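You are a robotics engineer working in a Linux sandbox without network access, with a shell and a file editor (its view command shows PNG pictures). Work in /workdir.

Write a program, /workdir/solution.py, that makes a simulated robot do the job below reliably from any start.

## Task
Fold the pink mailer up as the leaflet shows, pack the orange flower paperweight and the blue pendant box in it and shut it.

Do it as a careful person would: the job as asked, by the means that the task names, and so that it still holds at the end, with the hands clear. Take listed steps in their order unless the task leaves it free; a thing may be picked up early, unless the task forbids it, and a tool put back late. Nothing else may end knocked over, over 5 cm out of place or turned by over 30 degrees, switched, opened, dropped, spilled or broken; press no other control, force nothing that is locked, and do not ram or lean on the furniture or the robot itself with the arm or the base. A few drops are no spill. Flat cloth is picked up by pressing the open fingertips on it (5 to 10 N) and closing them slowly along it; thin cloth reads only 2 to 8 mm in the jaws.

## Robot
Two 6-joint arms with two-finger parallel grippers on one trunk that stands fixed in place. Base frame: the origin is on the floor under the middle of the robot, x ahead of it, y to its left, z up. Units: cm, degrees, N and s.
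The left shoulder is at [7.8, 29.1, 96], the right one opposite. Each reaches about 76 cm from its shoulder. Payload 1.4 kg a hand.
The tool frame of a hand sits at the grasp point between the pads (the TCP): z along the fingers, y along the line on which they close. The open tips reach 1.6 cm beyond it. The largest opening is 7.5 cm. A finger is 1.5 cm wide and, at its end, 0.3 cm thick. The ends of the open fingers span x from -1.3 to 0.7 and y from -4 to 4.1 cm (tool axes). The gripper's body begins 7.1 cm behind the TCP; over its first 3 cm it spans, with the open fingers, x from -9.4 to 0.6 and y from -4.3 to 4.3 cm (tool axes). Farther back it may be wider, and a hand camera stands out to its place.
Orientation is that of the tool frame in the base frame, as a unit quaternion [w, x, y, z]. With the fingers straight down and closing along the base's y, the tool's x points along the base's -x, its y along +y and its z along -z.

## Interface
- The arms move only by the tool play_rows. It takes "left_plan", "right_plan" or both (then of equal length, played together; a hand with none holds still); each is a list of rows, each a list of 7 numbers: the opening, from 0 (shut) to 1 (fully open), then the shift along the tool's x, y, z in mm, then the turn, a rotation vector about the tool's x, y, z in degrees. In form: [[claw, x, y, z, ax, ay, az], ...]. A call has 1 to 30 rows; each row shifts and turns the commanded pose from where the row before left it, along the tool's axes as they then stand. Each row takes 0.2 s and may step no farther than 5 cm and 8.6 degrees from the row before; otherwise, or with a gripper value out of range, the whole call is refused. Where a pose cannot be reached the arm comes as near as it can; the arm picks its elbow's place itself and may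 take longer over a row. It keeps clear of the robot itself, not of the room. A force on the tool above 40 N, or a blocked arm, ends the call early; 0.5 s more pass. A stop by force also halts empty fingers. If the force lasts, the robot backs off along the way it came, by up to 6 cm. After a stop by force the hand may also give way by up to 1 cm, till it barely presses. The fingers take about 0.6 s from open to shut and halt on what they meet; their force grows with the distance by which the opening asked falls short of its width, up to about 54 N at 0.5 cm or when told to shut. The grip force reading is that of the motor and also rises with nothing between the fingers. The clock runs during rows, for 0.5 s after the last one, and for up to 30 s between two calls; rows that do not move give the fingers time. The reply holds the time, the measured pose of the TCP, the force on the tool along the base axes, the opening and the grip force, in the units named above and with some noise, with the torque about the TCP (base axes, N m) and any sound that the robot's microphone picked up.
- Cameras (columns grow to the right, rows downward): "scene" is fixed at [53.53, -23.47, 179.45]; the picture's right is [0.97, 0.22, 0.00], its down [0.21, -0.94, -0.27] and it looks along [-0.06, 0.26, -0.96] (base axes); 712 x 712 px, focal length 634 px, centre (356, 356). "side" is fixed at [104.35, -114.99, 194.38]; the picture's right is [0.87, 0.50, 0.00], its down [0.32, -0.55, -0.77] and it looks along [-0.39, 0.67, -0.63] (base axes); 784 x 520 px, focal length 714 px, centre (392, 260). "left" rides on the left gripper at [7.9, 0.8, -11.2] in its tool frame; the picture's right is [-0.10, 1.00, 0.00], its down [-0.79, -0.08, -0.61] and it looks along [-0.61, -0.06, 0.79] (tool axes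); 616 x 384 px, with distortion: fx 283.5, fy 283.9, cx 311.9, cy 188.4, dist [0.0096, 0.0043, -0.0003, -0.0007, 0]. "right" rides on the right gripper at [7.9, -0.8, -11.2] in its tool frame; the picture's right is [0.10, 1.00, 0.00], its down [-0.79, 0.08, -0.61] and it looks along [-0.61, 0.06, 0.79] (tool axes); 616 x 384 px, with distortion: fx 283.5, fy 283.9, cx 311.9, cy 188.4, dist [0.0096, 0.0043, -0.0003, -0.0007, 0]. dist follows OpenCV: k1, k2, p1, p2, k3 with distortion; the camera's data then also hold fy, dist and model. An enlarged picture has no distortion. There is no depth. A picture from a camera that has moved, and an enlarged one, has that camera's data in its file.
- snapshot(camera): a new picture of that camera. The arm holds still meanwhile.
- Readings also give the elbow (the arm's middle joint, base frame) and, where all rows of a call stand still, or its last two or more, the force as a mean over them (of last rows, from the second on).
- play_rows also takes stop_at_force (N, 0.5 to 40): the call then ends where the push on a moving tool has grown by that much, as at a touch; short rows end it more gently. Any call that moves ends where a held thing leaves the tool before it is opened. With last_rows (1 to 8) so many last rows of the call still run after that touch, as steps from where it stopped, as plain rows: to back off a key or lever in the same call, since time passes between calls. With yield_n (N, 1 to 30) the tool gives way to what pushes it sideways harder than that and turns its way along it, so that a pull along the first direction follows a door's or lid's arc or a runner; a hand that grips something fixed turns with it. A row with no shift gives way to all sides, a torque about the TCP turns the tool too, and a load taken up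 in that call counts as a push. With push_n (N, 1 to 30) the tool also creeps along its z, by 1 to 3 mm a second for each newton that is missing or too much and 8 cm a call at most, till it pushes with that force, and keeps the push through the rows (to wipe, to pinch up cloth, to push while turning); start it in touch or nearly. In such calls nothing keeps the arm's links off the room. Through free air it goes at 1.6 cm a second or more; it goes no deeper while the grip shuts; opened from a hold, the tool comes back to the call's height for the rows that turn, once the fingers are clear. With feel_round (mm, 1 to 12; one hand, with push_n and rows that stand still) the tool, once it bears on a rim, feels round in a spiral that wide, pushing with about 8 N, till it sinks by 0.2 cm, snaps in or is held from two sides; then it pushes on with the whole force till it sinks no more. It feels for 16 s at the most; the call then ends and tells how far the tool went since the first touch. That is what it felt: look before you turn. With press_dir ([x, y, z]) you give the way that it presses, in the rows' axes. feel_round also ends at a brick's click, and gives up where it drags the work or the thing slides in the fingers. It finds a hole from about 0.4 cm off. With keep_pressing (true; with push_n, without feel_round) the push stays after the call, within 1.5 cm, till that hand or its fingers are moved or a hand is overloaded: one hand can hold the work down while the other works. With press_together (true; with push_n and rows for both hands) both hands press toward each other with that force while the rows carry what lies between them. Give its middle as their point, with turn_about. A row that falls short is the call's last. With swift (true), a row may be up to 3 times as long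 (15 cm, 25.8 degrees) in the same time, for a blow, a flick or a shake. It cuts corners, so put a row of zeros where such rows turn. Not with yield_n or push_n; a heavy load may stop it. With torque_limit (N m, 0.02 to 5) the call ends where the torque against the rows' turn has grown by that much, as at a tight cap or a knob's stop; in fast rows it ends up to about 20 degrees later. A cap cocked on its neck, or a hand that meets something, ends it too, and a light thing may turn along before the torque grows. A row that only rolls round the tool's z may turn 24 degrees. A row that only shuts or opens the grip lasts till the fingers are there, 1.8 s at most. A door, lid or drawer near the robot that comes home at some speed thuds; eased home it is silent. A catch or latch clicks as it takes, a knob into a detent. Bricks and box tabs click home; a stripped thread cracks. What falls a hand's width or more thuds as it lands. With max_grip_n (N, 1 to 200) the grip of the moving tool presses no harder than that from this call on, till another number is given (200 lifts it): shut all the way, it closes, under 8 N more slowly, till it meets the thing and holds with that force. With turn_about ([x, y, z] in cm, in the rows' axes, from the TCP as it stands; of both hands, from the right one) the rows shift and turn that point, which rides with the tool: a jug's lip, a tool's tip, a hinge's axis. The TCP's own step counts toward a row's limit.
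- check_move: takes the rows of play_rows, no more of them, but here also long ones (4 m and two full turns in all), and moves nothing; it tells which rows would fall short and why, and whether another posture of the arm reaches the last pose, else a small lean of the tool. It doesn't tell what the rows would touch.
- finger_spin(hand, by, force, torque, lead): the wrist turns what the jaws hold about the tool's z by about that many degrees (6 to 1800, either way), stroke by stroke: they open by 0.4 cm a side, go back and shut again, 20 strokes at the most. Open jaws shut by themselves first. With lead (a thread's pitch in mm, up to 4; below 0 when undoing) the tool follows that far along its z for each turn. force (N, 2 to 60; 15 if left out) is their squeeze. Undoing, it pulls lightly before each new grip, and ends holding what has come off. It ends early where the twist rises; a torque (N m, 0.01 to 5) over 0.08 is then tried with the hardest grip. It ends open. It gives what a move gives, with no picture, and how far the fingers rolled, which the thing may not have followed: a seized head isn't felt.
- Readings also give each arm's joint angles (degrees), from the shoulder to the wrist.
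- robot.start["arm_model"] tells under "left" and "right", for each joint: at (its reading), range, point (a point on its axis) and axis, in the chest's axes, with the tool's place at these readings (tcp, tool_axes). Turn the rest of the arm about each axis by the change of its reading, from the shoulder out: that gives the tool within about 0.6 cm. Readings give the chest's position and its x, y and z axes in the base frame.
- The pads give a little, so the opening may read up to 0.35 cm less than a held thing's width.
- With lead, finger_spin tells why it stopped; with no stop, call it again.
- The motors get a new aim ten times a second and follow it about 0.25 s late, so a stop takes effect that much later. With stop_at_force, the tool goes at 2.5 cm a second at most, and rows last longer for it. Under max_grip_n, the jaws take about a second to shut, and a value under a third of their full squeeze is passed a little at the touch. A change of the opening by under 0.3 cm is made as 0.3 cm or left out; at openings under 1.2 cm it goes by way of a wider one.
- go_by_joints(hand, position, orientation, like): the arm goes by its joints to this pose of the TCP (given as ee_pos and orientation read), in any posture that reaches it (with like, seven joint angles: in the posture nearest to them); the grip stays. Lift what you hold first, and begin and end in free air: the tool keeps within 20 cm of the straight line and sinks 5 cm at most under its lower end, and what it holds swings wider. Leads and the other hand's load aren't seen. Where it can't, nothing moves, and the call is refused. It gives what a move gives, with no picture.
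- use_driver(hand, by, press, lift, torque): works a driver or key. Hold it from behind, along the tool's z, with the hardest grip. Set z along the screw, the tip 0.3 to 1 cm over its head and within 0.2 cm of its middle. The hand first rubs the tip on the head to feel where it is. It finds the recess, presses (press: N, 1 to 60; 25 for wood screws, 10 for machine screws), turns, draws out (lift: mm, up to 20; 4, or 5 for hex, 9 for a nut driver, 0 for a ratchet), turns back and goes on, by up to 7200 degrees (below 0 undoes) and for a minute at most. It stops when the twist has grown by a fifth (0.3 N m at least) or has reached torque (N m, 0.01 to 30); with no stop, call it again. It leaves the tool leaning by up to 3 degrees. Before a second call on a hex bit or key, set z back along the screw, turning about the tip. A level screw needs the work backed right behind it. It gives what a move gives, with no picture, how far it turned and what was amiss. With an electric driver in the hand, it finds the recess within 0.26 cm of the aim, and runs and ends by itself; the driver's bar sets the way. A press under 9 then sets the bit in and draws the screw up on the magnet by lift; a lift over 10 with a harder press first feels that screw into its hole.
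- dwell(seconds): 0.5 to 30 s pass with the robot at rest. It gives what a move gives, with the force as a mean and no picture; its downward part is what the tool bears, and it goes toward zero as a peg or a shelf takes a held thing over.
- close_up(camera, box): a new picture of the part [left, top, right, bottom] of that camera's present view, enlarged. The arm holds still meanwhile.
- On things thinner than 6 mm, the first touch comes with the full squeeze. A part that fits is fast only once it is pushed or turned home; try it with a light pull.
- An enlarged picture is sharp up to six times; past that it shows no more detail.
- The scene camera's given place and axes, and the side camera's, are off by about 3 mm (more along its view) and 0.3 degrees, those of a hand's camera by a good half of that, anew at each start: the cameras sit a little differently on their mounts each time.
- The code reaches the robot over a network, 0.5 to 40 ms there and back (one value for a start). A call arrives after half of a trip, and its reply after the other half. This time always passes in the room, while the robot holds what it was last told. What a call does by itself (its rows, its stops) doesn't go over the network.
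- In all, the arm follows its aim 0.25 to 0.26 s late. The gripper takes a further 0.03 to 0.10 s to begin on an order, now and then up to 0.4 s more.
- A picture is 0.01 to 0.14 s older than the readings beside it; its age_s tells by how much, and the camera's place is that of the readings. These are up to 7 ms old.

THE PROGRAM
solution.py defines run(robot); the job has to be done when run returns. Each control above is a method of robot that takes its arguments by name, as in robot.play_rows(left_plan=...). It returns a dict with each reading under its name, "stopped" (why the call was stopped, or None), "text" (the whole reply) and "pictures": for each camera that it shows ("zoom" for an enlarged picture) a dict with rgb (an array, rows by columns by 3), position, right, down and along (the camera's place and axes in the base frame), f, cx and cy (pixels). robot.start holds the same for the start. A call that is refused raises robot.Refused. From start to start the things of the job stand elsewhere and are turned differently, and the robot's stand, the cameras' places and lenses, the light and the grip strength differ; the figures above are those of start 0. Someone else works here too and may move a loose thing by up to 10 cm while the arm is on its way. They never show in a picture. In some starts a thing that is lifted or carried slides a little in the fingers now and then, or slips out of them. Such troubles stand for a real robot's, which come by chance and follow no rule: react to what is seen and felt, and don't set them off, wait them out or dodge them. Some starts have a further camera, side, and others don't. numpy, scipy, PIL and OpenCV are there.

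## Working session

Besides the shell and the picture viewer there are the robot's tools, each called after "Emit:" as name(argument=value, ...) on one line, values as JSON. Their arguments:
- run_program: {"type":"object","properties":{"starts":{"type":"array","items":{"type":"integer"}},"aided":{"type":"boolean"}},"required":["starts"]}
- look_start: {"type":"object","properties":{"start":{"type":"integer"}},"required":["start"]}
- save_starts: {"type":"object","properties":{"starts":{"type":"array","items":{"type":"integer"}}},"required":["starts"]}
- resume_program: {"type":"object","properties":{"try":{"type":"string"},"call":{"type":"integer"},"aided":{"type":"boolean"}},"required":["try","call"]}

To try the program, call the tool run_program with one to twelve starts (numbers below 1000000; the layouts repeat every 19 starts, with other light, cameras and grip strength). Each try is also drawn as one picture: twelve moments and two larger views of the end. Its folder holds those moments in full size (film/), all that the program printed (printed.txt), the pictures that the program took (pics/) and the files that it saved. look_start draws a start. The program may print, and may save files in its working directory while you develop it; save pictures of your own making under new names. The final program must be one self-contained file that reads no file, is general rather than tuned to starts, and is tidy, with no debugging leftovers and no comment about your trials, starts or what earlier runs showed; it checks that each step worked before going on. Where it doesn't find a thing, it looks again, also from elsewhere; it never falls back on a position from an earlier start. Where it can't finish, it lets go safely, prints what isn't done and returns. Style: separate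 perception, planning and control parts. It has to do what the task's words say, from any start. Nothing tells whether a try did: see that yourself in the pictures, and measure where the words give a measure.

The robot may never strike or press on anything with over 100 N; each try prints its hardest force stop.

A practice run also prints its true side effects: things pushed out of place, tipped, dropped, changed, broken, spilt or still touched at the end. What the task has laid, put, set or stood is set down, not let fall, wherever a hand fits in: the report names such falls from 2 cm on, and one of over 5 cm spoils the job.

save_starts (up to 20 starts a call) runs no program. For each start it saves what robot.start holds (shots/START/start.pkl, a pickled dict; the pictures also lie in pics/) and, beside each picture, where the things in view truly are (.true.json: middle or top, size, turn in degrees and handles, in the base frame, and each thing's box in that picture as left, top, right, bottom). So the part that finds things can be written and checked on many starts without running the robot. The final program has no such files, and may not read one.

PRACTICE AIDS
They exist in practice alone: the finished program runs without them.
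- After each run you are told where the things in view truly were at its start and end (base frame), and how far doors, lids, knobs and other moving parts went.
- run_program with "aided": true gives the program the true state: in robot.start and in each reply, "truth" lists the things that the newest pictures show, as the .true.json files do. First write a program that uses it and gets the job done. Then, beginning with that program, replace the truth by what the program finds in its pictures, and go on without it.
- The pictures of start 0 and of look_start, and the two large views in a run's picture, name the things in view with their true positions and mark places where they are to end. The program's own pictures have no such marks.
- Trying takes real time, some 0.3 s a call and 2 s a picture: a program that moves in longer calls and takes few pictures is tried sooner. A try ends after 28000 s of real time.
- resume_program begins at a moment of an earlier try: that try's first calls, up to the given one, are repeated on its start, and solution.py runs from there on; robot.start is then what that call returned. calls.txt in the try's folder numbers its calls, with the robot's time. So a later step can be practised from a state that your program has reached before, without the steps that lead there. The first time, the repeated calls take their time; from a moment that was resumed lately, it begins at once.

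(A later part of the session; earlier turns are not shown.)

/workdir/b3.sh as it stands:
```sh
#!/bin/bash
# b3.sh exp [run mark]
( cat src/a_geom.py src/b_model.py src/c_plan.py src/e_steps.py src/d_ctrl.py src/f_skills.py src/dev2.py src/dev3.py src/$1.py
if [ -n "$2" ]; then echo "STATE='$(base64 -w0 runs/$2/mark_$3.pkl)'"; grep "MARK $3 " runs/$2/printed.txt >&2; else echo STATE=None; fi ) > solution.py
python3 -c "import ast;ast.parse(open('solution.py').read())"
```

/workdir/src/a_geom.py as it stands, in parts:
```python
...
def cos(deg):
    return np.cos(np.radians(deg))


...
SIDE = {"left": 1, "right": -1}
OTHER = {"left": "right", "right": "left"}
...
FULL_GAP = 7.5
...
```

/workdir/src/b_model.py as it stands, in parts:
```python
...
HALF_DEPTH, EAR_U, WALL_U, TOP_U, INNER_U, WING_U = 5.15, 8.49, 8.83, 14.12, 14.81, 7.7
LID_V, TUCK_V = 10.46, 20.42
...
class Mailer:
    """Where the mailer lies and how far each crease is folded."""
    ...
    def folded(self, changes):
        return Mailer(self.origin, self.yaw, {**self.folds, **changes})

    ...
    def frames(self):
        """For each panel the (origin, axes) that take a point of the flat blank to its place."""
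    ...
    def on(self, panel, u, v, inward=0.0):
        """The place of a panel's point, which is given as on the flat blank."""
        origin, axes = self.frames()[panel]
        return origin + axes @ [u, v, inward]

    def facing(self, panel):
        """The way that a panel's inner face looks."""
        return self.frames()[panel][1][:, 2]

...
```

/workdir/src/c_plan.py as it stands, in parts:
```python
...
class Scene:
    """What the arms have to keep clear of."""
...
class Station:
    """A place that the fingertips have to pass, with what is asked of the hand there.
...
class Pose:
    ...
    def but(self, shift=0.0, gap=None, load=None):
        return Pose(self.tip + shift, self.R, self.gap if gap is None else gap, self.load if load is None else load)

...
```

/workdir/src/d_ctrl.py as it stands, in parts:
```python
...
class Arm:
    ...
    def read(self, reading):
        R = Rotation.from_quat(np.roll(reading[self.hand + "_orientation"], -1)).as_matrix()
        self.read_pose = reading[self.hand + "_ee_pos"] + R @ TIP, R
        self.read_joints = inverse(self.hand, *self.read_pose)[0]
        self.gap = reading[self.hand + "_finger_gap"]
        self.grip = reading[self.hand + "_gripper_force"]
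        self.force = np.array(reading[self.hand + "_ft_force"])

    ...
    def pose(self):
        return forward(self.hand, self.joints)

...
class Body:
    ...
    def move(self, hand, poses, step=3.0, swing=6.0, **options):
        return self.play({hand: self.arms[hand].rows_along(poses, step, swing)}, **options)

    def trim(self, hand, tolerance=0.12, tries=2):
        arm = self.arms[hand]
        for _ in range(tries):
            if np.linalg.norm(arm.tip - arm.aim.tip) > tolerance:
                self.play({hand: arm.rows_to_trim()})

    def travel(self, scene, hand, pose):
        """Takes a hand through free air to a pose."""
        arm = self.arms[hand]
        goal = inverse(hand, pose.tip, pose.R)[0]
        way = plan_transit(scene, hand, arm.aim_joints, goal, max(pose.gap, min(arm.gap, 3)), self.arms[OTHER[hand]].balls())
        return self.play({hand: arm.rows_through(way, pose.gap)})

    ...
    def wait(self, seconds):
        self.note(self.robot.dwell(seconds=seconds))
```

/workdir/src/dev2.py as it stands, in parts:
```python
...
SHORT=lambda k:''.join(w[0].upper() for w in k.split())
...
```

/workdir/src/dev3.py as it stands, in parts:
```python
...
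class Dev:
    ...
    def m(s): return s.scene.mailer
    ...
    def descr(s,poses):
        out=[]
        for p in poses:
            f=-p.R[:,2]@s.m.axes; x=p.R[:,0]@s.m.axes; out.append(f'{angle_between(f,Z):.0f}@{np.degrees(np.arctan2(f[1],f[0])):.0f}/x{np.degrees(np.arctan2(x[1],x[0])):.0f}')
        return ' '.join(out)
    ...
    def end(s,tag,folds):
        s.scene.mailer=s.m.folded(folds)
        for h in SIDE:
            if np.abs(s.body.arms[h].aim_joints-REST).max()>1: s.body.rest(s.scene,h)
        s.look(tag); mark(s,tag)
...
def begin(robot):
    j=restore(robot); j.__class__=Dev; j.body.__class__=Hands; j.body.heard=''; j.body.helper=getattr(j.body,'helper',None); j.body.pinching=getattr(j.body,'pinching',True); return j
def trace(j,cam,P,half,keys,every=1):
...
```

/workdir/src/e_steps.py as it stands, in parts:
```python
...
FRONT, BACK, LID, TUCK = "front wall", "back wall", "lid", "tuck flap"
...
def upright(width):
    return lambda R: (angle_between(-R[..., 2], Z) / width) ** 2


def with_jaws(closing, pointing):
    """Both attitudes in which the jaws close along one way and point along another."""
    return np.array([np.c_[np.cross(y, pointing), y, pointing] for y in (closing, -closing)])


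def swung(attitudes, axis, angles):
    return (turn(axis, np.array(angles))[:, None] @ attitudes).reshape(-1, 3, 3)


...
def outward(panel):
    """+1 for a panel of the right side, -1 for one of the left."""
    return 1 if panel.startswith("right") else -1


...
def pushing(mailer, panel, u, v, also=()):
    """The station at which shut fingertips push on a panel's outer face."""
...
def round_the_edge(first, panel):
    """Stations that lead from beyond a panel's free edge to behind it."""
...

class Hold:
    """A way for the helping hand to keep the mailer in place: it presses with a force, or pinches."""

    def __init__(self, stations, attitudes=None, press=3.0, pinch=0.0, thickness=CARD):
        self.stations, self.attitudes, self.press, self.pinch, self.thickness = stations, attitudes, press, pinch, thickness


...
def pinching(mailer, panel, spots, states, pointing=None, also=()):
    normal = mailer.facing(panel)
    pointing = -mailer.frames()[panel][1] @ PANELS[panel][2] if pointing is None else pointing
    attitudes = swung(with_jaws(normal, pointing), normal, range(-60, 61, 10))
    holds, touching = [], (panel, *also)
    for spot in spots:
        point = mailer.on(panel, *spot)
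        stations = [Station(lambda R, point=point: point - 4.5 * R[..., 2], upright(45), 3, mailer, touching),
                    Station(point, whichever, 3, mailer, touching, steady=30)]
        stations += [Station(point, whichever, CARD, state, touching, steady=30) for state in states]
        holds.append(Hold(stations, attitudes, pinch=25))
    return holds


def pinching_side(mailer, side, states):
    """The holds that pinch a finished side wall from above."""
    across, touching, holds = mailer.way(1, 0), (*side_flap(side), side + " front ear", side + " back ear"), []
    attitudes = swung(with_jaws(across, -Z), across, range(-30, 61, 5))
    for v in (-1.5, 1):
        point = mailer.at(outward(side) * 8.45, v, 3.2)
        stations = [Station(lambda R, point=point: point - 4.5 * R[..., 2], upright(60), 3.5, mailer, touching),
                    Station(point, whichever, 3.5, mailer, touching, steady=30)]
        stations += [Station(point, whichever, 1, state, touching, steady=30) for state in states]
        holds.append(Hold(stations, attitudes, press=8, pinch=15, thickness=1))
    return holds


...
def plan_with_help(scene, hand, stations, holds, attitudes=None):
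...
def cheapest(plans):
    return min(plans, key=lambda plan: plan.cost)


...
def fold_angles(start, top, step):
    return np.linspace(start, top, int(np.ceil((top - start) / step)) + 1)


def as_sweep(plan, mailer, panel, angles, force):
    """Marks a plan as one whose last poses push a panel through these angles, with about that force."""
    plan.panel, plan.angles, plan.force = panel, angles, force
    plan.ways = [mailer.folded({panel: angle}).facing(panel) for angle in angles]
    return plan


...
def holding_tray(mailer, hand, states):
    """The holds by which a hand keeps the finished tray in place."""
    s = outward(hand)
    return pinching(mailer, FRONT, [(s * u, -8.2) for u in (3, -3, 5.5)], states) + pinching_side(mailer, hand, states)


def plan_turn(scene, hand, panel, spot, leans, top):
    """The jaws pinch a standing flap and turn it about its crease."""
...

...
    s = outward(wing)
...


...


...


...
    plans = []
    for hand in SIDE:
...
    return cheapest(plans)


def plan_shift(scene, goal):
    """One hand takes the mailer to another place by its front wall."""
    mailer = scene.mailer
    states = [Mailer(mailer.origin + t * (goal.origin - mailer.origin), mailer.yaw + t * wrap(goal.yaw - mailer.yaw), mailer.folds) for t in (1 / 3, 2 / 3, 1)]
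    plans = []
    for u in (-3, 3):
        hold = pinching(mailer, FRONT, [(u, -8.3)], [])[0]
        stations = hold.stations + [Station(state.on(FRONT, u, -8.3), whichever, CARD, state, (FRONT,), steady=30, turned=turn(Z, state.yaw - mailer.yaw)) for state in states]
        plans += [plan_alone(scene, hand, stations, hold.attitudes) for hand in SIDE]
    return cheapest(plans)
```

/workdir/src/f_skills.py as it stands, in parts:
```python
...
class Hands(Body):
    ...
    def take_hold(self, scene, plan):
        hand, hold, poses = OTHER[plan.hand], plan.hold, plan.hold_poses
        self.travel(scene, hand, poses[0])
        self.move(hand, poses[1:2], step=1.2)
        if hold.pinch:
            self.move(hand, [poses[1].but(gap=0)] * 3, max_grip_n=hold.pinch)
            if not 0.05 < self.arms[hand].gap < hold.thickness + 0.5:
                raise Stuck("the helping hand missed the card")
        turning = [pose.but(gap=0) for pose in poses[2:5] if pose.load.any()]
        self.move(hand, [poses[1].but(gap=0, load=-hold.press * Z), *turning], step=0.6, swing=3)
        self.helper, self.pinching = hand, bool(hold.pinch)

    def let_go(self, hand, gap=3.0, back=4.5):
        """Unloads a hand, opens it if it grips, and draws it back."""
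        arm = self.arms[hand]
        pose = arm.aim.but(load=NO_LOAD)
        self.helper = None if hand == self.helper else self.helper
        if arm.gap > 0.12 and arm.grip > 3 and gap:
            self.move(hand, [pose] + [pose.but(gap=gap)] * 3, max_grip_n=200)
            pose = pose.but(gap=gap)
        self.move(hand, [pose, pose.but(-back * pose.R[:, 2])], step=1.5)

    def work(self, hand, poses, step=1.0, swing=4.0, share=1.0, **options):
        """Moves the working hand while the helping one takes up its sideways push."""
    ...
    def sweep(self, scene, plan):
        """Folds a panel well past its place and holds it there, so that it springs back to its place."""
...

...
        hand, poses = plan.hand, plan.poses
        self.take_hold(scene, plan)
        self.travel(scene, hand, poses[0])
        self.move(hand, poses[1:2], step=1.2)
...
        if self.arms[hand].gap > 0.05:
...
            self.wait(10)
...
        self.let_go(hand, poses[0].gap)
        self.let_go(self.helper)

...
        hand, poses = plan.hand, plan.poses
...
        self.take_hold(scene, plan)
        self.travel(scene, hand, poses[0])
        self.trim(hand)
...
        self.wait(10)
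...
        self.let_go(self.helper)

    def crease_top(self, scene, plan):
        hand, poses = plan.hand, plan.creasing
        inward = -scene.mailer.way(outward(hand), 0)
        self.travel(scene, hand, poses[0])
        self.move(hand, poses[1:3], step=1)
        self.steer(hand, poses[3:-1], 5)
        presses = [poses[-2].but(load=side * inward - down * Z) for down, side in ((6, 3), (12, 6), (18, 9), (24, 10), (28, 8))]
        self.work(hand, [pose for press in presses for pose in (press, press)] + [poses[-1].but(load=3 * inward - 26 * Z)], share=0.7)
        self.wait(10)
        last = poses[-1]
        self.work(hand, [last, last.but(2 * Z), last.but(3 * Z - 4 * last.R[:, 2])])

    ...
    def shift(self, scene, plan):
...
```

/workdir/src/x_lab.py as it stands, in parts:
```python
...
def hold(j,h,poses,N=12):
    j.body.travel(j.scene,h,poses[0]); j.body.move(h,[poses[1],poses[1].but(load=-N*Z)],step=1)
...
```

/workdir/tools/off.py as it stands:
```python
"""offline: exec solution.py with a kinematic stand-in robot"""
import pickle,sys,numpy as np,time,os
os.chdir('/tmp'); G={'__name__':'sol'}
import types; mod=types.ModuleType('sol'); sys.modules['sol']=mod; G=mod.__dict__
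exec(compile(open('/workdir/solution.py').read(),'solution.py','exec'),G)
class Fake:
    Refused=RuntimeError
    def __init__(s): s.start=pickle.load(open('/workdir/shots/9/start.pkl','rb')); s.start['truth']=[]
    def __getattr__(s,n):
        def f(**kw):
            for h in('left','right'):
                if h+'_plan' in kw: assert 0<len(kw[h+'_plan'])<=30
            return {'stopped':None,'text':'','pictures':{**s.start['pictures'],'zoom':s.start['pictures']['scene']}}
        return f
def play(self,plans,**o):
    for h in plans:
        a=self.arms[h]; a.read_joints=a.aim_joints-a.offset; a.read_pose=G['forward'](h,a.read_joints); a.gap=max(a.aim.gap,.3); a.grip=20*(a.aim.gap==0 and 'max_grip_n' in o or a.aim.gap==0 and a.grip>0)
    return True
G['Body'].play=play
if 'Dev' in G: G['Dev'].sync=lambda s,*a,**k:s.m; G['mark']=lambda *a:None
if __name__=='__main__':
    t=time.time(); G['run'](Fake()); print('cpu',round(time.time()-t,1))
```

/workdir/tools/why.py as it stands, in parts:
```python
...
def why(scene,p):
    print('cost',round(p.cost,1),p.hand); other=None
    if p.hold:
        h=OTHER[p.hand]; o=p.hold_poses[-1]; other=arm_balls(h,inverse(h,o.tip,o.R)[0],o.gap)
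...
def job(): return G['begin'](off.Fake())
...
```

```bash
cd /workdir && python3 - <<'E'
s=open('src/e_steps.py').read()
a=s.index('def plan_wing('); b=s.index('def plan_shift(')
s=s[:a]+'''def plan_turn_wing(scene, wing, top):
    s = outward(wing)
    return plan_turn(scene, wing.split()[0], wing, (s * (WING_U + 2.7), 16.3), s * np.arange(45, 81, 5), top)


def plan_push_wing(scene, wing, top):
    mailer, s, hand = scene.mailer, outward(wing), wing.split()[0]
    angles = np.r_[mailer.folds[wing], fold_angles(mailer.folds[wing] + 10, top, 22)]
    giving = lambda angle: mailer.folded({wing: angle, LID: mailer.folds[LID] + 7 * min(cos(angle), 0)})
    stations = [pushing(giving(angle), wing, s * (WING_U + 3.3), 15.6) for angle in angles]
    plan = plan_with_help(scene, hand, round_the_edge(stations[0], wing) + stations[1:], holding_tray(mailer, OTHER[hand], [mailer]))
    return as_sweep(plan, mailer, wing, angles[1:], 2.5)


def plan_turn_tuck_flap(scene, top):
    return cheapest(plan_turn(scene, hand, TUCK, (outward(hand) * 4.5, TUCK_V + 2.3), -outward(hand) * np.arange(0, 91, 10), top) for hand in SIDE)


def plan_squeeze_tuck_flap(scene):
    """The open jaws come down over the lid's edge, one finger behind the lid and one on the flap, and shut."""
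    mailer, gap = scene.mailer, 3.6
    axes = mailer.frames()[LID][1]
    attitudes = swung(with_jaws(axes[:, 2], -axes[:, 1]), axes[:, 2], range(-20, 21, 5))
    plans = []
    for hand in SIDE:
        stations = []
        for above, fold, inward, opening in ((4.2, mailer.folds[TUCK], 1.1, gap), (1.8, 62, 1.1, gap), (0.3, 90, 1.1, gap), (-1.7, 120, 1.3, gap), (-3.6, 140, 1.4, gap), (-3.6, 175, 0.1, 0.6)):
            point = mailer.on(LID, outward(hand) * 0.5, TUCK_V + above, inward)
            stations.append(Station(point, upright(60), opening, mailer.folded({TUCK: fold}), (TUCK, LID), steady=50))
        plans.append(plan_with_help(scene, hand, stations, holding_tray(mailer, OTHER[hand], [mailer]), attitudes))
    return cheapest(plans)


'''+s[b:]
open('src/e_steps.py','w').write(s)
s=open('src/f_skills.py').read()
a=s.index('    def crease_top(')
s=s[:a]+'''    def turn_flap(self, scene, plan):
        hand, poses = plan.hand, plan.poses
        self.take_hold(scene, plan)
        self.travel(scene, hand, poses[0])
        self.move(hand, poses[1:2], step=1.2)
        self.move(hand, [poses[1].but(gap=0)] * 3, max_grip_n=35)
        if self.arms[hand].gap > 0.05:
            turning = [pose.but(gap=0) for pose in poses[2:]]
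            self.work(hand, turning, step=0.6, swing=4)
            self.wait(10)
            self.work(hand, turning[-2:-4:-1], step=0.6, swing=4)
        self.let_go(hand, poses[0].gap)
        self.let_go(self.helper)

    def squeeze_tuck_flap(self, scene, plan):
        hand, poses = plan.hand, plan.poses
        front = scene.mailer.facing(LID)
        self.take_hold(scene, plan)
        self.travel(scene, hand, poses[0])
        self.trim(hand)
        self.work(hand, [pose.but(load=-force * Z) for pose, force in zip(poses[1:5], (2, 5, 5, 2))], step=0.5)
        self.work(hand, [poses[-1].but(gap=0, load=-2 * Z)] * 4, max_grip_n=20)
        self.wait(10)
        wide = poses[-1].but(2.6 * front, gap=FULL_GAP)
        self.work(hand, [poses[-2]] * 2 + [wide] * 2 + [wide.but(-6 * wide.R[:, 2])], max_grip_n=200)
        self.let_go(self.helper)

'''+s[a:]
open('src/f_skills.py','w').write(s)
E
cat > src/e43.py <<'E'
def run(robot):
    j=begin(robot); b=j.body
    if 1:
        j.shift((41,4),-90)
        for w in ('left lid wing','right lid wing'):
            b.turn_flap(j.scene,j.plan(plan_turn_wing,w,108)); j.end('T'+SHORT(w),{w:62})
            off=trace(j,'side',(0,3,10),14,(LID,w),4); j.sweep(plan_push_wing,w,152); off()
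        b.turn_flap(j.scene,j.plan(plan_turn_tuck_flap,92)); j.end('TT',{TUCK:53})
        p=j.plan(plan_squeeze_tuck_flap); off=trace(j,'side',(0,3,10),14,(LID,TUCK),1); b.squeeze_tuck_flap(j.scene,p); off(); j.end('SQ',{TUCK:104})
E
./b3.sh e43 070_start9 RL; cat > /tmp/t.py <<'E'
import sys; sys.path.insert(0,'/workdir/tools')
from why import *
G['plan_with_help']=__import__('why')._pwh
j=job(); f=j.m.folds; L,R='left lid wing','right lid wing'
for name,fn,a,ff in (('turnL',plan_turn_wing,(L,108),{}),('pushL',plan_push_wing,(L,152),{L:62}),('turnT',plan_turn_tuck_flap,(92,),{L:90,R:90}),('sq',plan_squeeze_tuck_flap,(),{L:90,R:90,TUCK:53})):
  for yaw in (-105,-90,-75):
    print(name,yaw,[[int(fn(Scene(Mailer((x,y),yaw,{**f,**ff}),{}),*a).cost) for y in (-8,0,8,16)] for x in (36,42)],flush=True)
E
timeout 500 python3 /tmp/t.py
```

```text
turnL -105 [[10, 11, 14, 76], [3773, 3774, 3815, 134]]
turnL -90 [[11, 10, 11, 13], [11, 9, 9, 14]]
turnL -75 [[14, 13, 11, 19], [13, 12, 11, 8]]
pushL -105 [[4, 4, 4, 3], [4, 4, 4, 3]]
pushL -90 [[5, 4, 4, 4], [6, 4, 4, 4]]
pushL -75 [[7, 7, 4, 4], [7, 7, 5, 4]]
turnT -105 [[96, 149, 252, 141], [19, 116, 247, 21]]
turnT -90 [[205, 3885, 205, 202], [145, 135, 145, 20]]
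turnT -75 [[252, 149, 96, 63], [246, 116, 19, 12]]
sq -105 [[12, 10, 11, 11], [10, 17, 26, 71]]
sq -90 [[26, 19, 26, 144], [14, 3909, 14, 14]]
sq -75 [[11, 10, 12, 52], [26, 17, 10, 12]]MARK RL call 373 t 0
```

```bash
cd /workdir && cat > /tmp/t.py <<'E'
import sys; sys.path.insert(0,'/workdir/tools')
from why import *
j=job(); f=j.m.folds; L,R='left lid wing','right lid wing'
for xy,yaw in (((42,4),-90),((42,12),-80)):
  sc=Scene(Mailer(xy,yaw,{**f,L:90,R:90}),{}); j.scene=sc
  p=plan_turn_tuck_flap(sc,88); print(j.descr(p.poses)); why(sc,p)
E
timeout 500 python3 /tmp/t.py
```

```text
70@180/x4 70@180/x4 71@-174/x-38 74@-169/x-57 78@-164/x-65 83@-161/x-69 89@-170/x-80
cost 93.6 left
  hold spare 24 q [ 46.  40.  84.  49.  84. -44.] like 0.0 room 2.9 [(3.5, 'right lid wing', 'finger11'), (5.3, 'right inner wall', 'finger3')]
  hold spare 25 q [ 46.  45.  85.  42.  84. -43.] like 0.0 room 2.2 [(2.8, 'right lid wing', 'palm'), (2.9, 'tuck flap', 'wrist')]
  hold spare 25 q [ 46.  45.  85.  42.  84. -43.] like 0.0 room 2.2 [(2.8, 'right lid wing', 'palm'), (2.9, 'tuck flap', 'wrist')]
  work spare 18 q [-2. 44. 89. 54. 20. 85.] like 0.0 room 7.6 [(3.8, 'lid', 'finger4'), (4.3, 'left lid wing', 'finger4')] arms 2.6
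  work spare 16 q [  4.  42.  96.  32.  20. 102.] like 0.0 room 3.1 [(1.6, 'left lid wing', 'finger4'), (2.0, 'lid', 'finger7')] arms 1.1
  work spare 17 q [  4.  37. 108.   9.  22. 101.] like 0.2 room 0.9 [(0.7, 'lid', 'finger7'), (1.6, 'left lid wing', 'finger7')] arms 1.8
  work spare 19 q [  4.  35. 117. -15.  23.  99.] like 0.2 room 0.9 [(0.7, 'lid', 'finger7'), (1.5, 'left lid wing', 'finger7')] arms 1.6
  work spare 21 q [  4.  37. 123. -38.  24.  97.] like 0.3 room 1.1 [(0.8, 'lid', 'finger7'), (1.2, 'left lid wing', 'finger4')] arms 1.6
  work spare 22 q [  4.  41. 127. -61.  24.  94.] like 0.3 room 1.5 [(0.7, 'left lid wing', 'finger4'), (1.0, 'lid', 'finger7')] arms 2.0
  work spare 11 q [  4.  51. 119. -77.  14.  91.] like 0.4 room -0.1 [(0.1, 'left lid wing', 'finger4'), (0.5, 'lid', 'finger7')] arms 2.0
70@0/x-4 70@0/x-4 71@-6/x38 74@-11/x57 78@-16/x65 83@-19/x69 89@-20/x70
cost 12.1 right
  hold spare 39 q [ 23.  16. 121.  31.  74. -56.] like 0.2 room 1.6 [(2.2, 'left lid wing', 'palm'), (4.3, 'left inner wall', 'finger3')]
  hold spare 40 q [ 25.  24. 123.  21.  74. -53.] like 0.0 room 1.1 [(1.7, 'left lid wing', 'palm'), (2.4, 'tuck flap', 'wrist')]
  hold spare 40 q [ 25.  24. 123.  21.  74. -53.] like 0.0 room 1.1 [(1.7, 'left lid wing', 'palm'), (2.4, 'tuck flap', 'wrist')]
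  work spare 17 q [ 22.  46.  67.  37.  23. -57.] like 0.0 room 7.2 [(4.4, 'lid', 'finger3'), (4.8, 'right lid wing', 'finger3')] arms 6.2
  work spare 18 q [ 27.  48.  69.  25.  26. -47.] like 0.0 room 3.6 [(2.2, 'right lid wing', 'finger3'), (3.0, 'lid', 'finger3')] arms 3.3
  work spare 26 q [ 29.  39.  90.   2.  31. -53.] like 0.2 room 3.4 [(2.4, 'lid', 'finger3'), (3.0, 'right lid wing', 'finger3')] arms 3.5
  work spare 32 q [ 30.  34. 105. -19.  35. -60.] like 0.2 room 3.4 [(2.4, 'lid', 'finger3'), (2.8, 'right lid wing', 'finger3')] arms 3.5
  work spare 37 q [ 31.  34. 116. -40.  39. -69.] like 0.3 room 3.4 [(2.3, 'right lid wing', 'finger3'), (2.4, 'lid', 'finger3')] arms 3.3
  work spare 27 q [ 32.  39. 122. -61.  42. -78.] like 0.3 room 2.8 [(1.6, 'right lid wing', 'finger3'), (2.4, 'lid', 'finger3')] arms 2.6
  work spare 8 q [ 33.  48. 123. -80.  43. -88.] like 0.4 room 0.8 [(0.7, 'right lid wing', 'finger5'), (2.4, 'lid', 'finger3')] arms 2.3
```

```bash
cd /workdir && sed -i 's/j.shift((41,4),-90)/j.shift((42,4),-90)/; s/        b.turn_flap(j.scene,j.plan(plan_turn_tuck_flap,92))/        j.shift((44,12),-80); b.turn_flap(j.scene,j.plan(plan_turn_tuck_flap,90))/' src/e43.py && ./b3.sh e43 070_start9 RL && timeout 300 python3 tools/off.py | grep -v push
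```

```text
plan_shift  left 0.4 1@-90/x180 1@-92/x178 | 
plan_turn_wing ('left lid wing', 108) left 9.3 40@179/x-179 39@-145/x-143 39@-90/x-90 | 50@-90/x-90
TEXT 374 ['']
  375 r [-0.6, 0.1] L [-13.59  -8.93  37.49] R [15.6  -6.22  3.2 ] moved [-12.9   0.2] 3 gaps 3.5 0.3
  376 lr [-0.6, 0.1] L [ 4.26  1.77 10.68] R [15.6  -6.22  3.2 ] moved [-12.9   0.2] 3 gaps 0.3 0.3
  377 lr [-0.6, 0.1] L [ 8.13  3.41 10.8 ] R [15.6  -6.22  3.2 ] moved [-12.9   0.2] 3 gaps 0.3 0.3
TEXT 378 ['']
  379 l [-0.6, 0.1] L [-13.59  -8.93  37.49] R [17.84 -6.39  7.1 ] moved [-12.9   0.2] 3 gaps 0.3 3.0
plan_turn_wing ('right lid wing', 108) right 12.9 45@1/x-1 44@-35/x-37 44@-90/x-90 | 50@-179/x179
TEXT 380 ['']
  381 l [-0.6, 0.1] L [ 9.6 -5.9  3.2] R [ 46.33 -12.07  37.49] moved [-12.9   0.2] 3 gaps 0.3 3.5
  382 rl [-0.6, 0.1] L [ 9.6 -5.9  3.2] R [21.71  0.85 10.68] moved [-12.9   0.2] 3 gaps 0.3 0.3
  383 rl [-0.6, 0.1] L [ 9.6 -5.9  3.2] R [18.05  2.85 10.8 ] moved [-12.9   0.2] 3 gaps 0.3 0.3
TEXT 384 ['']
  385 l [-0.6, 0.1] L [-13.59  -8.93  37.49] R [24.23 -0.34 15.23] moved [-12.9   0.2] 3 gaps 3.0 0.3
plan_shift  left 1.2 10@-175/x180 10@-169/x-173 | 
plan_turn_tuck_flap (90,) right 12.5 80@0/x-7 82@-6/x73 90@-10/x80 | 20@-178/x180
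TEXT 386 ['']
plan_squeeze_tuck_flap () left 13.5 20@176/x-180 20@176/x-180 | 55@-90/x-90
  387 r [-0.6, -0.0] L [-13.59  -8.93  37.49] R [13.7  -0.1   5.78] moved [-5.14 -0.92] -7 gaps 3.0 3.5
  388 r [-0.6, -0.0] L [-13.59  -8.93  37.49] R [13.25  3.56  3.2 ] moved [-5.14 -0.92] -7 gaps 3.0 3.5
  389 r [-0.6, -0.0] L [-13.59  -8.93  37.49] R [13.25  3.56  3.2 ] moved [-5.14 -0.92] -7 gaps 3.0 0.3
  390 r [-0.6, -0.0] L [-13.59  -8.93  37.49] R [13.25  3.56  3.2 ] moved [-5.14 -0.92] -7 gaps 3.0 0.3
  391 l [-0.6, -0.0] L [ 3.95  5.88 19.64] R [13.25  3.56  3.2 ] moved [-5.14 -0.92] -7 gaps 3.6 0.3
  392 lr [-0.6, -0.0] L [ 4.01  5.41 11.85] R [13.25  3.56  3.2 ] moved [-5.14 -0.92] -7 gaps 3.6 0.3
  393 lr [-0.6, -0.0] L [ 3.85  6.7  11.82] R [13.25  3.56  3.2 ] moved [-5.14 -0.92] -7 gaps 0.3 0.3
TEXT 394 ['']
  395 lr [-0.6, -0.0] L [ 2.11  4.   17.52] R [13.25  3.56  3.2 ] moved [-5.14 -0.92] -7 gaps 7.5 0.3
  396 r [-0.6, -0.0] L [ 2.11  4.   17.52] R [13.25  3.56  3.2 ] moved [-5.14 -0.92] -7 gaps 7.5 3.0
  397 r [-0.6, -0.0] L [ 2.11  4.   17.52] R [13.7  -0.1   5.78] moved [-5.14 -0.92] -7 gaps 7.5 3.0
cpu 4.1MARK RL call 373 t 0
```

Emit:
resume_program(try="070_start9", call=373, aided=true)

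```text
start 9: the program crashed; ended at 814 s after 52 calls; force stops 0; side effects: none; picture: runs/074_start9/film.png
truly, at the start (base frame, cm): pink mailer middle [41.8, 21.4, 74.1], turned -86.0 degrees; orange flower paperweight middle [52.8, -17.4, 76.2], turned -56.0 degrees; pink mailer inside top [42.2, 21.4, 74.3], turned -86.0 degrees; blue pendant box middle [61.5, -11.5, 76.1], turned -51.0 degrees; pink mailer front wall middle [34.1, 20.8, 74.1], turned to 0.0 degrees (shut 90.0, open 0.0); pink mailer left front ear middle [33.4, 31.5, 74.1], turned to -0.0 degrees (shut 90.0, open 0.0); pink mailer right front ear middle [35.0, 10.1, 74.1], turned to -0.0 degrees (shut 90.0, open 0.0); pink mailer left outer wall middle [41.0, 32.8, 74.1], turned to -0.0 degrees (shut 90.0, open 0.0); pink mailer right outer wall middle [42.7, 9.9, 74.1], turned to -0.0 degrees (shut 90.0, open 0.0); pink mailer left wall top middle [40.8, 35.8, 74.1], turned to -0.0 degrees (shut 90.0, open 0.0); pink mailer back wall middle [49.6, 21.9, 74.1], turned to -0.0 degrees (shut 90.0, open 0.0); pink mailer left inner wall middle [40.6, 38.7, 74.1], turned to -0.0 degrees (shut 90.0, open 0.0); pink mailer right wall top middle [42.9, 6.9, 74.1], turned to -0.0 degrees (shut 90.0, open 0.0); pink mailer left back ear middle [48.7, 32.6, 74.1], turned to 0.0 degrees (shut 90.0, open 0.0); pink mailer right back ear middle [50.3, 11.2, 74.1], turned to 0.0 degrees (shut 90.0, open 0.0); pink mailer right inner wall middle [43.1, 4.0, 74.1], turned to -0.0 degrees (shut 90.0, open 0.0)
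truly, at the end (base frame, cm): pink mailer middle [44.8, 1.0, 74.1], turned -93.0 degrees; orange flower paperweight middle [52.8, -17.4, 76.2], turned -56.0 degrees; pink mailer inside top [45.2, 1.0, 74.3], turned -93.0 degrees; blue pendant box middle [61.5, -11.5, 76.1], turned -51.0 degrees; pink mailer left wall top middle [45.2, 9.5, 79.5], turned to 83.0 degrees (shut 90.0, open 0.0); pink mailer left outer wall middle [45.2, 9.8, 76.8], turned to 89.5 degrees (shut 90.0, open 0.0); pink mailer left inner wall middle [45.2, 9.1, 77.0], turned to 96.2 degrees (shut 90.0, open 0.0); pink mailer left lid wing middle [48.5, 8.5, 84.5], turned to 89.4 degrees (shut 90.0, open 0.0); pink mailer front wall middle [39.6, 1.2, 76.8], turned to 89.5 degrees (shut 90.0, open 0.0); pink mailer back wall middle [50.0, 0.7, 76.8], turned to 89.8 degrees (shut 90.0, open 0.0); pink mailer lid middle [50.0, 0.7, 84.4], turned to -0.4 degrees (shut 90.0, open 0.0); pink mailer tuck flap middle [50.1, 0.7, 91.7], turned to -0.0 degrees (shut 90.0, open 0.0); pink mailer right inner wall middle [44.4, -7.2, 76.9], turned to 94.5 degrees (shut 90.0, open 0.0); pink mailer right wall top middle [44.4, -7.5, 79.5], turned to 84.7 degrees (shut 90.0, open 0.0); pink mailer right outer wall middle [44.4, -7.9, 76.8], turned to 89.5 degrees (shut 90.0, open 0.0); pink mailer right lid wing middle [49.6, -8.9, 84.5], turned to 0.1 degrees (shut 90.0, open 0.0)
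truly, parts that move: pink mailer front wall turns from 90 (shut) to 0 (open) degrees: 0 at the start, 0 to 89.5 on the way, 89.5 at the end; pink mailer left front ear turns from 90 (shut) to 0 (open) degrees: -0 at the start, -0 to 89.4 on the way, 89.4 at the end; pink mailer right front ear turns from 90 (shut) to 0 (open) degrees: -0 at the start, -0 to 89.4 on the way, 89.4 at the end; pink mailer left outer wall turns from 90 (shut) to 0 (open) degrees: -0 at the start, -0 to 89.5 on the way, 89.5 at the end; pink mailer right outer wall turns from 90 (shut) to 0 (open) degrees: -0 at the start, -0 to 89.9 on the way, 89.5 at the end; pink mailer left wall top turns from 90 (shut) to 0 (open) degrees: -0 at the start, -0 to 83 on the way, 83 at the end; pink mailer back wall turns from 90 (shut) to 0 (open) degrees: -0 at the start, -0 to 89.8 on the way, 89.8 at the end; pink mailer left inner wall turns from 90 (shut) to 0 (open) degrees: -0 at the start, -0 to 97.3 on the way, 96.2 at the end
plan_shift  left 0.4 1@-90/x180 1@-92/x178 | 
S | moved [-0.3  0.6] 1.0 tilt 0 FW=89 BW=89 RFE=89 RBE=89 ROW=90 RWT=83 RIW=96 LFE=89 LBE=89 LOW=90 LWT=82 LIW=97
MARK S call 381 t 0
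plan_turn_wing ('left lid wing', 108) left 9.3 40@179/x-179 39@-145/x-143 39@-90/x-90 | 50@-90/x-90
TLLW | moved [ 0.2 -0. ] 0.0 tilt 0 FW=89 BW=89 RFE=89 RBE=89 ROW=90 RWT=85 RIW=94 LFE=89 LBE=89 LOW=90 LWT=82 LIW=97 LLW=62
MARK TLLW call 398 t 0
plan_push_wing ('left lid wing', 152) left 5.0 24@-135/x-31 24@-135/x-31 32@-126/x-31 | 40@-1/x1
  403 r [-0.1, 62.4] L [-25.66  -9.62  38.02] R [ 3.21 -4.97  3.09] moved [-0.01 -0.3 ] 0 gaps 3.51 0.28
   push 9 30 1.4 [ 0.02 -0.02 -0.04] [ 0.    0.   -0.02]
  408 lr [0.6, 101.5] L [-7.48  2.27 10.61] R [ 3.15 -4.98  3.13] moved [-0.21 -0.4 ] 0 gaps 0.0 0.28
   push 15 30 0.5 [0.14 0.09 0.06] [ 0.25 -0.03  0.12]
   push 18 30 1.0 [0.03 0.35 0.51] [0.19 0.03 0.28]
   push 20 30 1.8 [-0.11  0.61  0.91] [0.15 0.12 0.28]
   push 24 30 1.8 [-0.23  0.57  0.96] [ 0.01 -0.07  0.11]
  413 lr [-4.3, 145.7] L [-5.25  3.91 10.88] R [ 3.04 -5.12  3.09] moved [-0.11 -0.3 ] 0 gaps 0.0 0.28
   push 28 30 1.8 [-0.15  0.36  0.65] [ 0.02 -0.09 -0.06]
   push 29 30 2.5 [-0.13  0.17  0.45] [-0.06 -0.1  -0.04]
  419 r [-1.5, 89.6] L [-11.14   1.29  15.27] R [ 5.83 -4.73  6.57] moved [-0.11 -0.3 ] 0 gaps 0.0 2.98
LLW | moved [-0.11 -0.3 ] 0.0 tilt 0 FW=89 BW=89 L=-2 RFE=89 RBE=89 ROW=90 RWT=85 RIW=94 LFE=89 LBE=89 LOW=90 LWT=82 LIW=97 LLW=90
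MARK LLW call 422 t 0
plan_turn_wing ('right lid wing', 108) right 12.2 45@2/x-2 44@-34/x-38 43@-90/x-90 | 55@-90/x-90
Traceback (most recent call last):
  File "solution.py", line 1294, in run
    b.turn_flap(j.scene,j.plan(plan_turn_wing,w,108)); j.end('T'+SHORT(w),{w:62})
    ~~~~~~~~~~~^^^^^^^^^^^^^^^^^^^^^^^^^^^^^^^^^^^^^^
  File "solution.py", line 1123, in turn_flap
    self.take_hold(scene, plan)
    ~~~~~~~~~~~~~~^^^^^^^^^^^^^
  File "solution.py", line 1010, in take_hold
    raise Stuck("the helping hand missed the card")
<run_path>.Stuck: the helping hand missed the card
```

```bash
cd /workdir && tail -8 runs/074_start9/calls.txt | cut -c1-220; ls runs/074_start9/film | tail -4
```

```text
418 800.2 s play_rows
419 800.2 s close_up
420 802.7 s play_rows
421 805.9 s play_rows
422 805.9 s close_up
423 809.9 s play_rows
424 811.2 s play_rows
425 814.1 s play_rows
08_781s.png
09_781s.png
10_814s.png
11_814s.png
```

View /workdir/runs/074_start9/film.png

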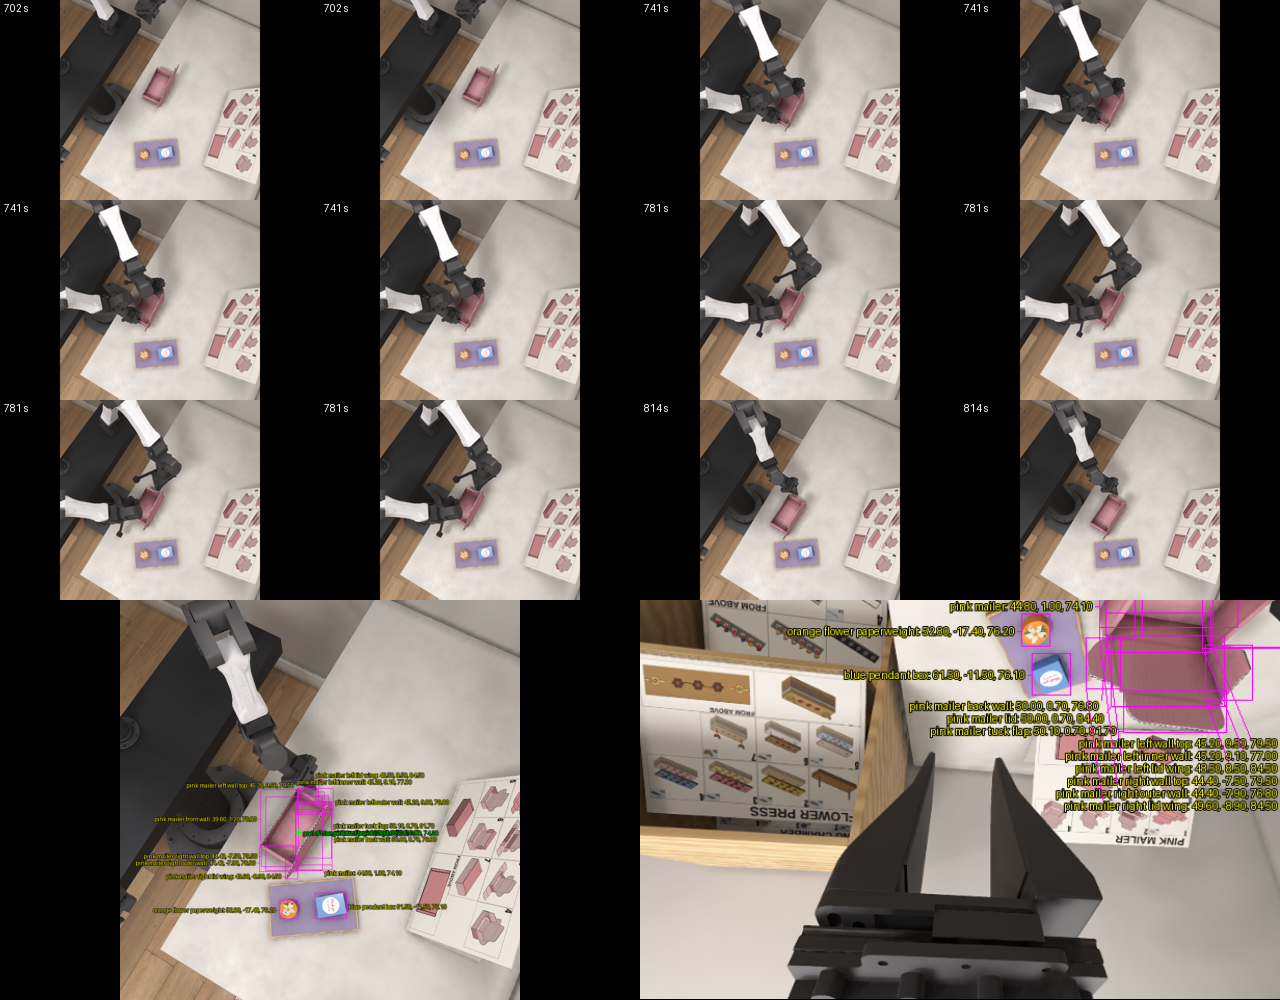

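```bash
cd /workdir && python3 - <<'E'
s=open('src/e_steps.py').read()
s=s.replace('''class Hold:''','''def short_of(point, pointing=-Z, clear=4.5):
    """The place from which a hand goes straight onto a point, well beyond the edge that it will pass."""
    return lambda R: point - R[..., 2] * clear / np.maximum(R[..., 2] @ pointing, 0.5)[..., None]


class Hold:''')
s=s.replace("Station(lambda R, point=point: point - 4.5 * R[..., 2], upright(45), 3, mailer, touching)","Station(short_of(point, pointing), upright(45), 3, mailer)")
s=s.replace("Station(lambda R, point=point: point - 4.5 * R[..., 2], upright(60), 3.5, mailer, touching)","Station(short_of(point), upright(60), 3.5, mailer)")
open('src/e_steps.py','w').write(s)
s=open('src/f_skills.py').read()
s=s.replace('''        self.helper, self.pinching = hand, bool(hold.pinch)
''','''        self.helper, self.pinching = hand, bool(hold.pinch)
        self.way_back = max(np.linalg.norm(poses[1].tip - poses[0].tip), 4.5)
''')
s=s.replace('''        self.helper = None if hand == self.helper else self.helper
''','''        if hand == self.helper:
            self.helper, back = None, self.way_back
''')
open('src/f_skills.py','w').write(s)
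s=open('src/e43.py').read()
s=s.replace("        j.shift((42,4),-90)\n","").replace("('left lid wing','right lid wing')","('right lid wing',)")
open('src/e43.py','w').write(s)
E
./b3.sh e43 074_start9 LLW && timeout 300 python3 tools/off.py | grep plan
```

```text
plan_turn_wing ('right lid wing', 108) right 13.4 45@2/x-2 44@-34/x-38 43@-90/x-90 | 50@-179/x179
plan_push_wing ('right lid wing', 152) right 9.9 24@-45/x-149 24@-45/x-149 32@-54/x-149 | 40@-179/x179
plan_shift  left 0.5 10@-176/x180 10@-170/x-174 | 
plan_turn_tuck_flap (90,) right 11.2 80@0/x-13 82@-6/x72 90@-10/x80 | 20@-178/x180
plan_squeeze_tuck_flap () left 14.5 20@173/x-179 20@173/x-179 | 55@-90/x-90MARK LLW call 422 t 0
```

Emit:
resume_program(try="074_start9", call=422, aided=true)

```text
start 9: the program ran to its end; ended at 1002 s after 94 calls; force stops 0; side effects: none; picture: runs/075_start9/film.png
truly, at the start (base frame, cm): pink mailer middle [41.8, 21.4, 74.1], turned -86.0 degrees; orange flower paperweight middle [52.8, -17.4, 76.2], turned -56.0 degrees; pink mailer inside top [42.2, 21.4, 74.3], turned -86.0 degrees; blue pendant box middle [61.5, -11.5, 76.1], turned -51.0 degrees; pink mailer front wall middle [34.1, 20.8, 74.1], turned to 0.0 degrees (shut 90.0, open 0.0); pink mailer left front ear middle [33.4, 31.5, 74.1], turned to -0.0 degrees (shut 90.0, open 0.0); pink mailer right front ear middle [35.0, 10.1, 74.1], turned to -0.0 degrees (shut 90.0, open 0.0); pink mailer left outer wall middle [41.0, 32.8, 74.1], turned to -0.0 degrees (shut 90.0, open 0.0); pink mailer right outer wall middle [42.7, 9.9, 74.1], turned to -0.0 degrees (shut 90.0, open 0.0); pink mailer left wall top middle [40.8, 35.8, 74.1], turned to -0.0 degrees (shut 90.0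, open 0.0); pink mailer back wall middle [49.6, 21.9, 74.1], turned to -0.0 degrees (shut 90.0, open 0.0); pink mailer left inner wall middle [40.6, 38.7, 74.1], turned to -0.0 degrees (shut 90.0, open 0.0); pink mailer right wall top middle [42.9, 6.9, 74.1], turned to -0.0 degrees (shut 90.0, open 0.0); pink mailer left back ear middle [48.7, 32.6, 74.1], turned to 0.0 degrees (shut 90.0, open 0.0); pink mailer right back ear middle [50.3, 11.2, 74.1], turned to 0.0 degrees (shut 90.0, open 0.0); pink mailer right inner wall middle [43.1, 4.0, 74.1], turned to -0.0 degrees (shut 90.0, open 0.0)
truly, at the end (base frame, cm): pink mailer middle [44.2, 11.5, 74.1], turned -79.0 degrees; orange flower paperweight middle [52.8, -17.4, 76.2], turned -56.0 degrees; blue pendant box middle [61.5, -11.5, 76.1], turned -51.0 degrees; pink mailer tuck flap middle [47.1, 12.0, 90.2], turned to 68.6 degrees (shut 90.0, open 0.0); pink mailer left lid wing middle [45.9, 19.7, 84.5], turned to 89.4 degrees (shut 90.0, open 0.0); pink mailer left wall top middle [42.6, 19.9, 79.5], turned to 81.9 degrees (shut 90.0, open 0.0); pink mailer lid middle [49.2, 12.4, 84.4], turned to 0.2 degrees (shut 90.0, open 0.0); pink mailer left front ear middle [39.8, 19.3, 76.7], turned to 89.4 degrees (shut 90.0, open 0.0); pink mailer left outer wall middle [42.6, 20.2, 76.8], turned to 89.5 degrees (shut 90.0, open 0.0); pink mailer left inner wall middle [42.7, 19.5, 77.0], turned to 97.3 degrees (shut 90.0, open 0.0); pink mailer front wall middle [39.2, 10.5, 76.8], turned to 90.2 degrees (shut 90.0, open 0.0); pink mailer right lid wing middle [49.2, 3.6, 84.5], turned to 60.9 degrees (shut 90.0, open 0.0); pink mailer back wall middle [49.3, 12.4, 76.8], turned to 90.3 degrees (shut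 90.0, open 0.0); pink mailer right wall top middle [45.8, 3.1, 79.4], turned to 91.9 degrees (shut 90.0, open 0.0)
truly, parts that move: pink mailer front wall turns from 90 (shut) to 0 (open) degrees: 0 at the start, 0 to 90.2 on the way, 90.2 at the end; pink mailer left front ear turns from 90 (shut) to 0 (open) degrees: -0 at the start, -0 to 89.4 on the way, 89.4 at the end; pink mailer right front ear turns from 90 (shut) to 0 (open) degrees: -0 at the start, -0 to 89.4 on the way, 89.4 at the end; pink mailer left outer wall turns from 90 (shut) to 0 (open) degrees: -0 at the start, -0 to 89.5 on the way, 89.5 at the end; pink mailer right outer wall turns from 90 (shut) to 0 (open) degrees: -0 at the start, -0 to 90 on the way, 89.5 at the end; pink mailer left wall top turns from 90 (shut) to 0 (open) degrees: -0 at the start, -0 to 81.9 on the way, 81.9 at the end; pink mailer back wall turns from 90 (shut) to 0 (open) degrees: -0 at the start, -0 to 90.5 on the way, 90.3 at the end; pink mailer left inner wall turns from 90 (shut) to 0 (open) degrees: -0 at the start, -0 to 97.3 on the way, 97.3 at the end
sh 17 30 1.0 [ 0.94 -0.29  0.1 ] [ 0.55 -0.17  0.12]
   push 20 30 1.4 [ 1.17 -0.36 -0.14] [ 0.44 -0.25 -0.04]
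   push 24 30 1.4 [ 1.34 -0.33 -0.46] [ 0.31 -0.24 -0.18]
  454 rl [-9.3, 116.7] L [ 3.26 -5.56  3.34] R [ 5.05  2.98 11.03] moved [0.01 0.3 ] 1 gaps 0.28 0.0
   push 28 30 1.4 [ 1.39 -0.31 -0.71] [ 0.2  -0.26 -0.22]
   push 30 30 1.0 [ 1.42 -0.3  -0.88] [ 0.09 -0.35 -0.2 ]
  460 l [-1.4, 60.9] L [-2.21 -5.08  7.92] R [11.16  0.31 15.06] moved [0.01 0.4 ] 1 gaps 2.98 0.0
RLW | moved [0.01 0.4 ] 1.0 tilt 0 FW=89 BW=89 L=-1 RFE=89 RBE=89 ROW=90 RWT=85 RIW=94 RLW=61 LFE=89 LBE=89 LOW=90 LWT=82 LIW=97 LLW=90
MARK RLW call 463 t 0
plan_shift  left 0.5 10@-4/x-180 10@1/x-175 | 
S | moved [0.23 0.16] 0.0 tilt 0 FW=90 BW=89 L=-1 RFE=89 RBE=89 ROW=90 RWT=85 RIW=94 RLW=61 LFE=89 LBE=89 LOW=90 LWT=82 LIW=97 LLW=90
MARK S call 471 t 0
plan_turn_tuck_flap (90,) right 46.2 70@1/x-5 66@-18/x44 89@-30/x60 | 20@-179/x180
TT | moved [0. 0.] 0.0 tilt 0 FW=90 BW=90 L=1 TF=47 RFE=89 RBE=89 ROW=90 RWT=85 RIW=94 RLW=61 LFE=89 LBE=89 LOW=90 LWT=82 LIW=97 LLW=89
MARK TT call 488 t 0
plan_squeeze_tuck_flap () left 16.9 20@-175/x179 20@-175/x179 | 55@-90/x-90
  490 r [1.4, 47.0] L [-19.85  -8.61  38.01] R [ 9.06 -6.27  6.82] moved [0. 0.] 0 gaps 2.97 3.53
  492 r [1.4, 47.0] L [-19.85  -8.61  38.03] R [8.78 0.9  3.1 ] moved [0. 0.] 0 gaps 2.97 3.53
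  494 r [1.3, 47.0] L [-20.3   -8.19  38.05] R [8.34 1.02 3.26] moved [ 0.3  -0.05] 1 gaps 2.97 0.92
  496 r [1.3, 47.0] L [-20.3   -8.19  38.06] R [8.25 0.79 2.87] moved [ 0.3  -0.05] 1 gaps 2.97 0.92
  498 l [1.3, 47.0] L [-0.68  3.36 19.4 ] R [8.26 0.79 2.85] moved [ 0.3  -0.05] 1 gaps 3.57 0.92
  500 l [1.3, 47.0] L [-0.46  3.83 19.41] R [8.26 0.79 2.85] moved [ 0.3  -0.05] 1 gaps 3.57 0.92
  502 l [1.3, 47.0] L [-0.53  3.65 19.28] R [8.26 0.79 2.85] moved [ 0.3  -0.05] 1 gaps 3.57 0.92
  504 lr [4.1, 84.8] L [-0.69  2.61 15.65] R [8.29 0.8  2.77] moved [ 0.3  -0.05] 1 gaps 3.58 0.92
  506 lr [-15.0, 115.2] L [-0.47  6.83 15.06] R [8.27 0.81 2.75] moved [ 0.3  -0.05] 1 gaps 1.19 0.9
  509 lr [0.2, 68.6] L [-2.56  2.27 16.97] R [8.28 0.8  2.75] moved [ 0.3  -0.05] 1 gaps 7.5 0.9
  511 r [0.2, 68.6] L [-2.71  2.06 17.01] R [8.37 1.06 3.28] moved [ 0.3  -0.05] 1 gaps 7.5 3.0
  513 r [0.2, 68.6] L [-2.7   2.08 17.05] R [ 7.77 -5.44  7.57] moved [ 0.3  -0.05] 1 gaps 7.5 3.0
SQ | moved [ 0.3  -0.05] 1.0 tilt 0 FW=90 BW=90 TF=69 RFE=89 RBE=89 ROW=90 RWT=92 RIW=87 RLW=61 LFE=89 LBE=89 LOW=90 LWT=82 LIW=97 LLW=89
MARK SQ call 516 t 0
```

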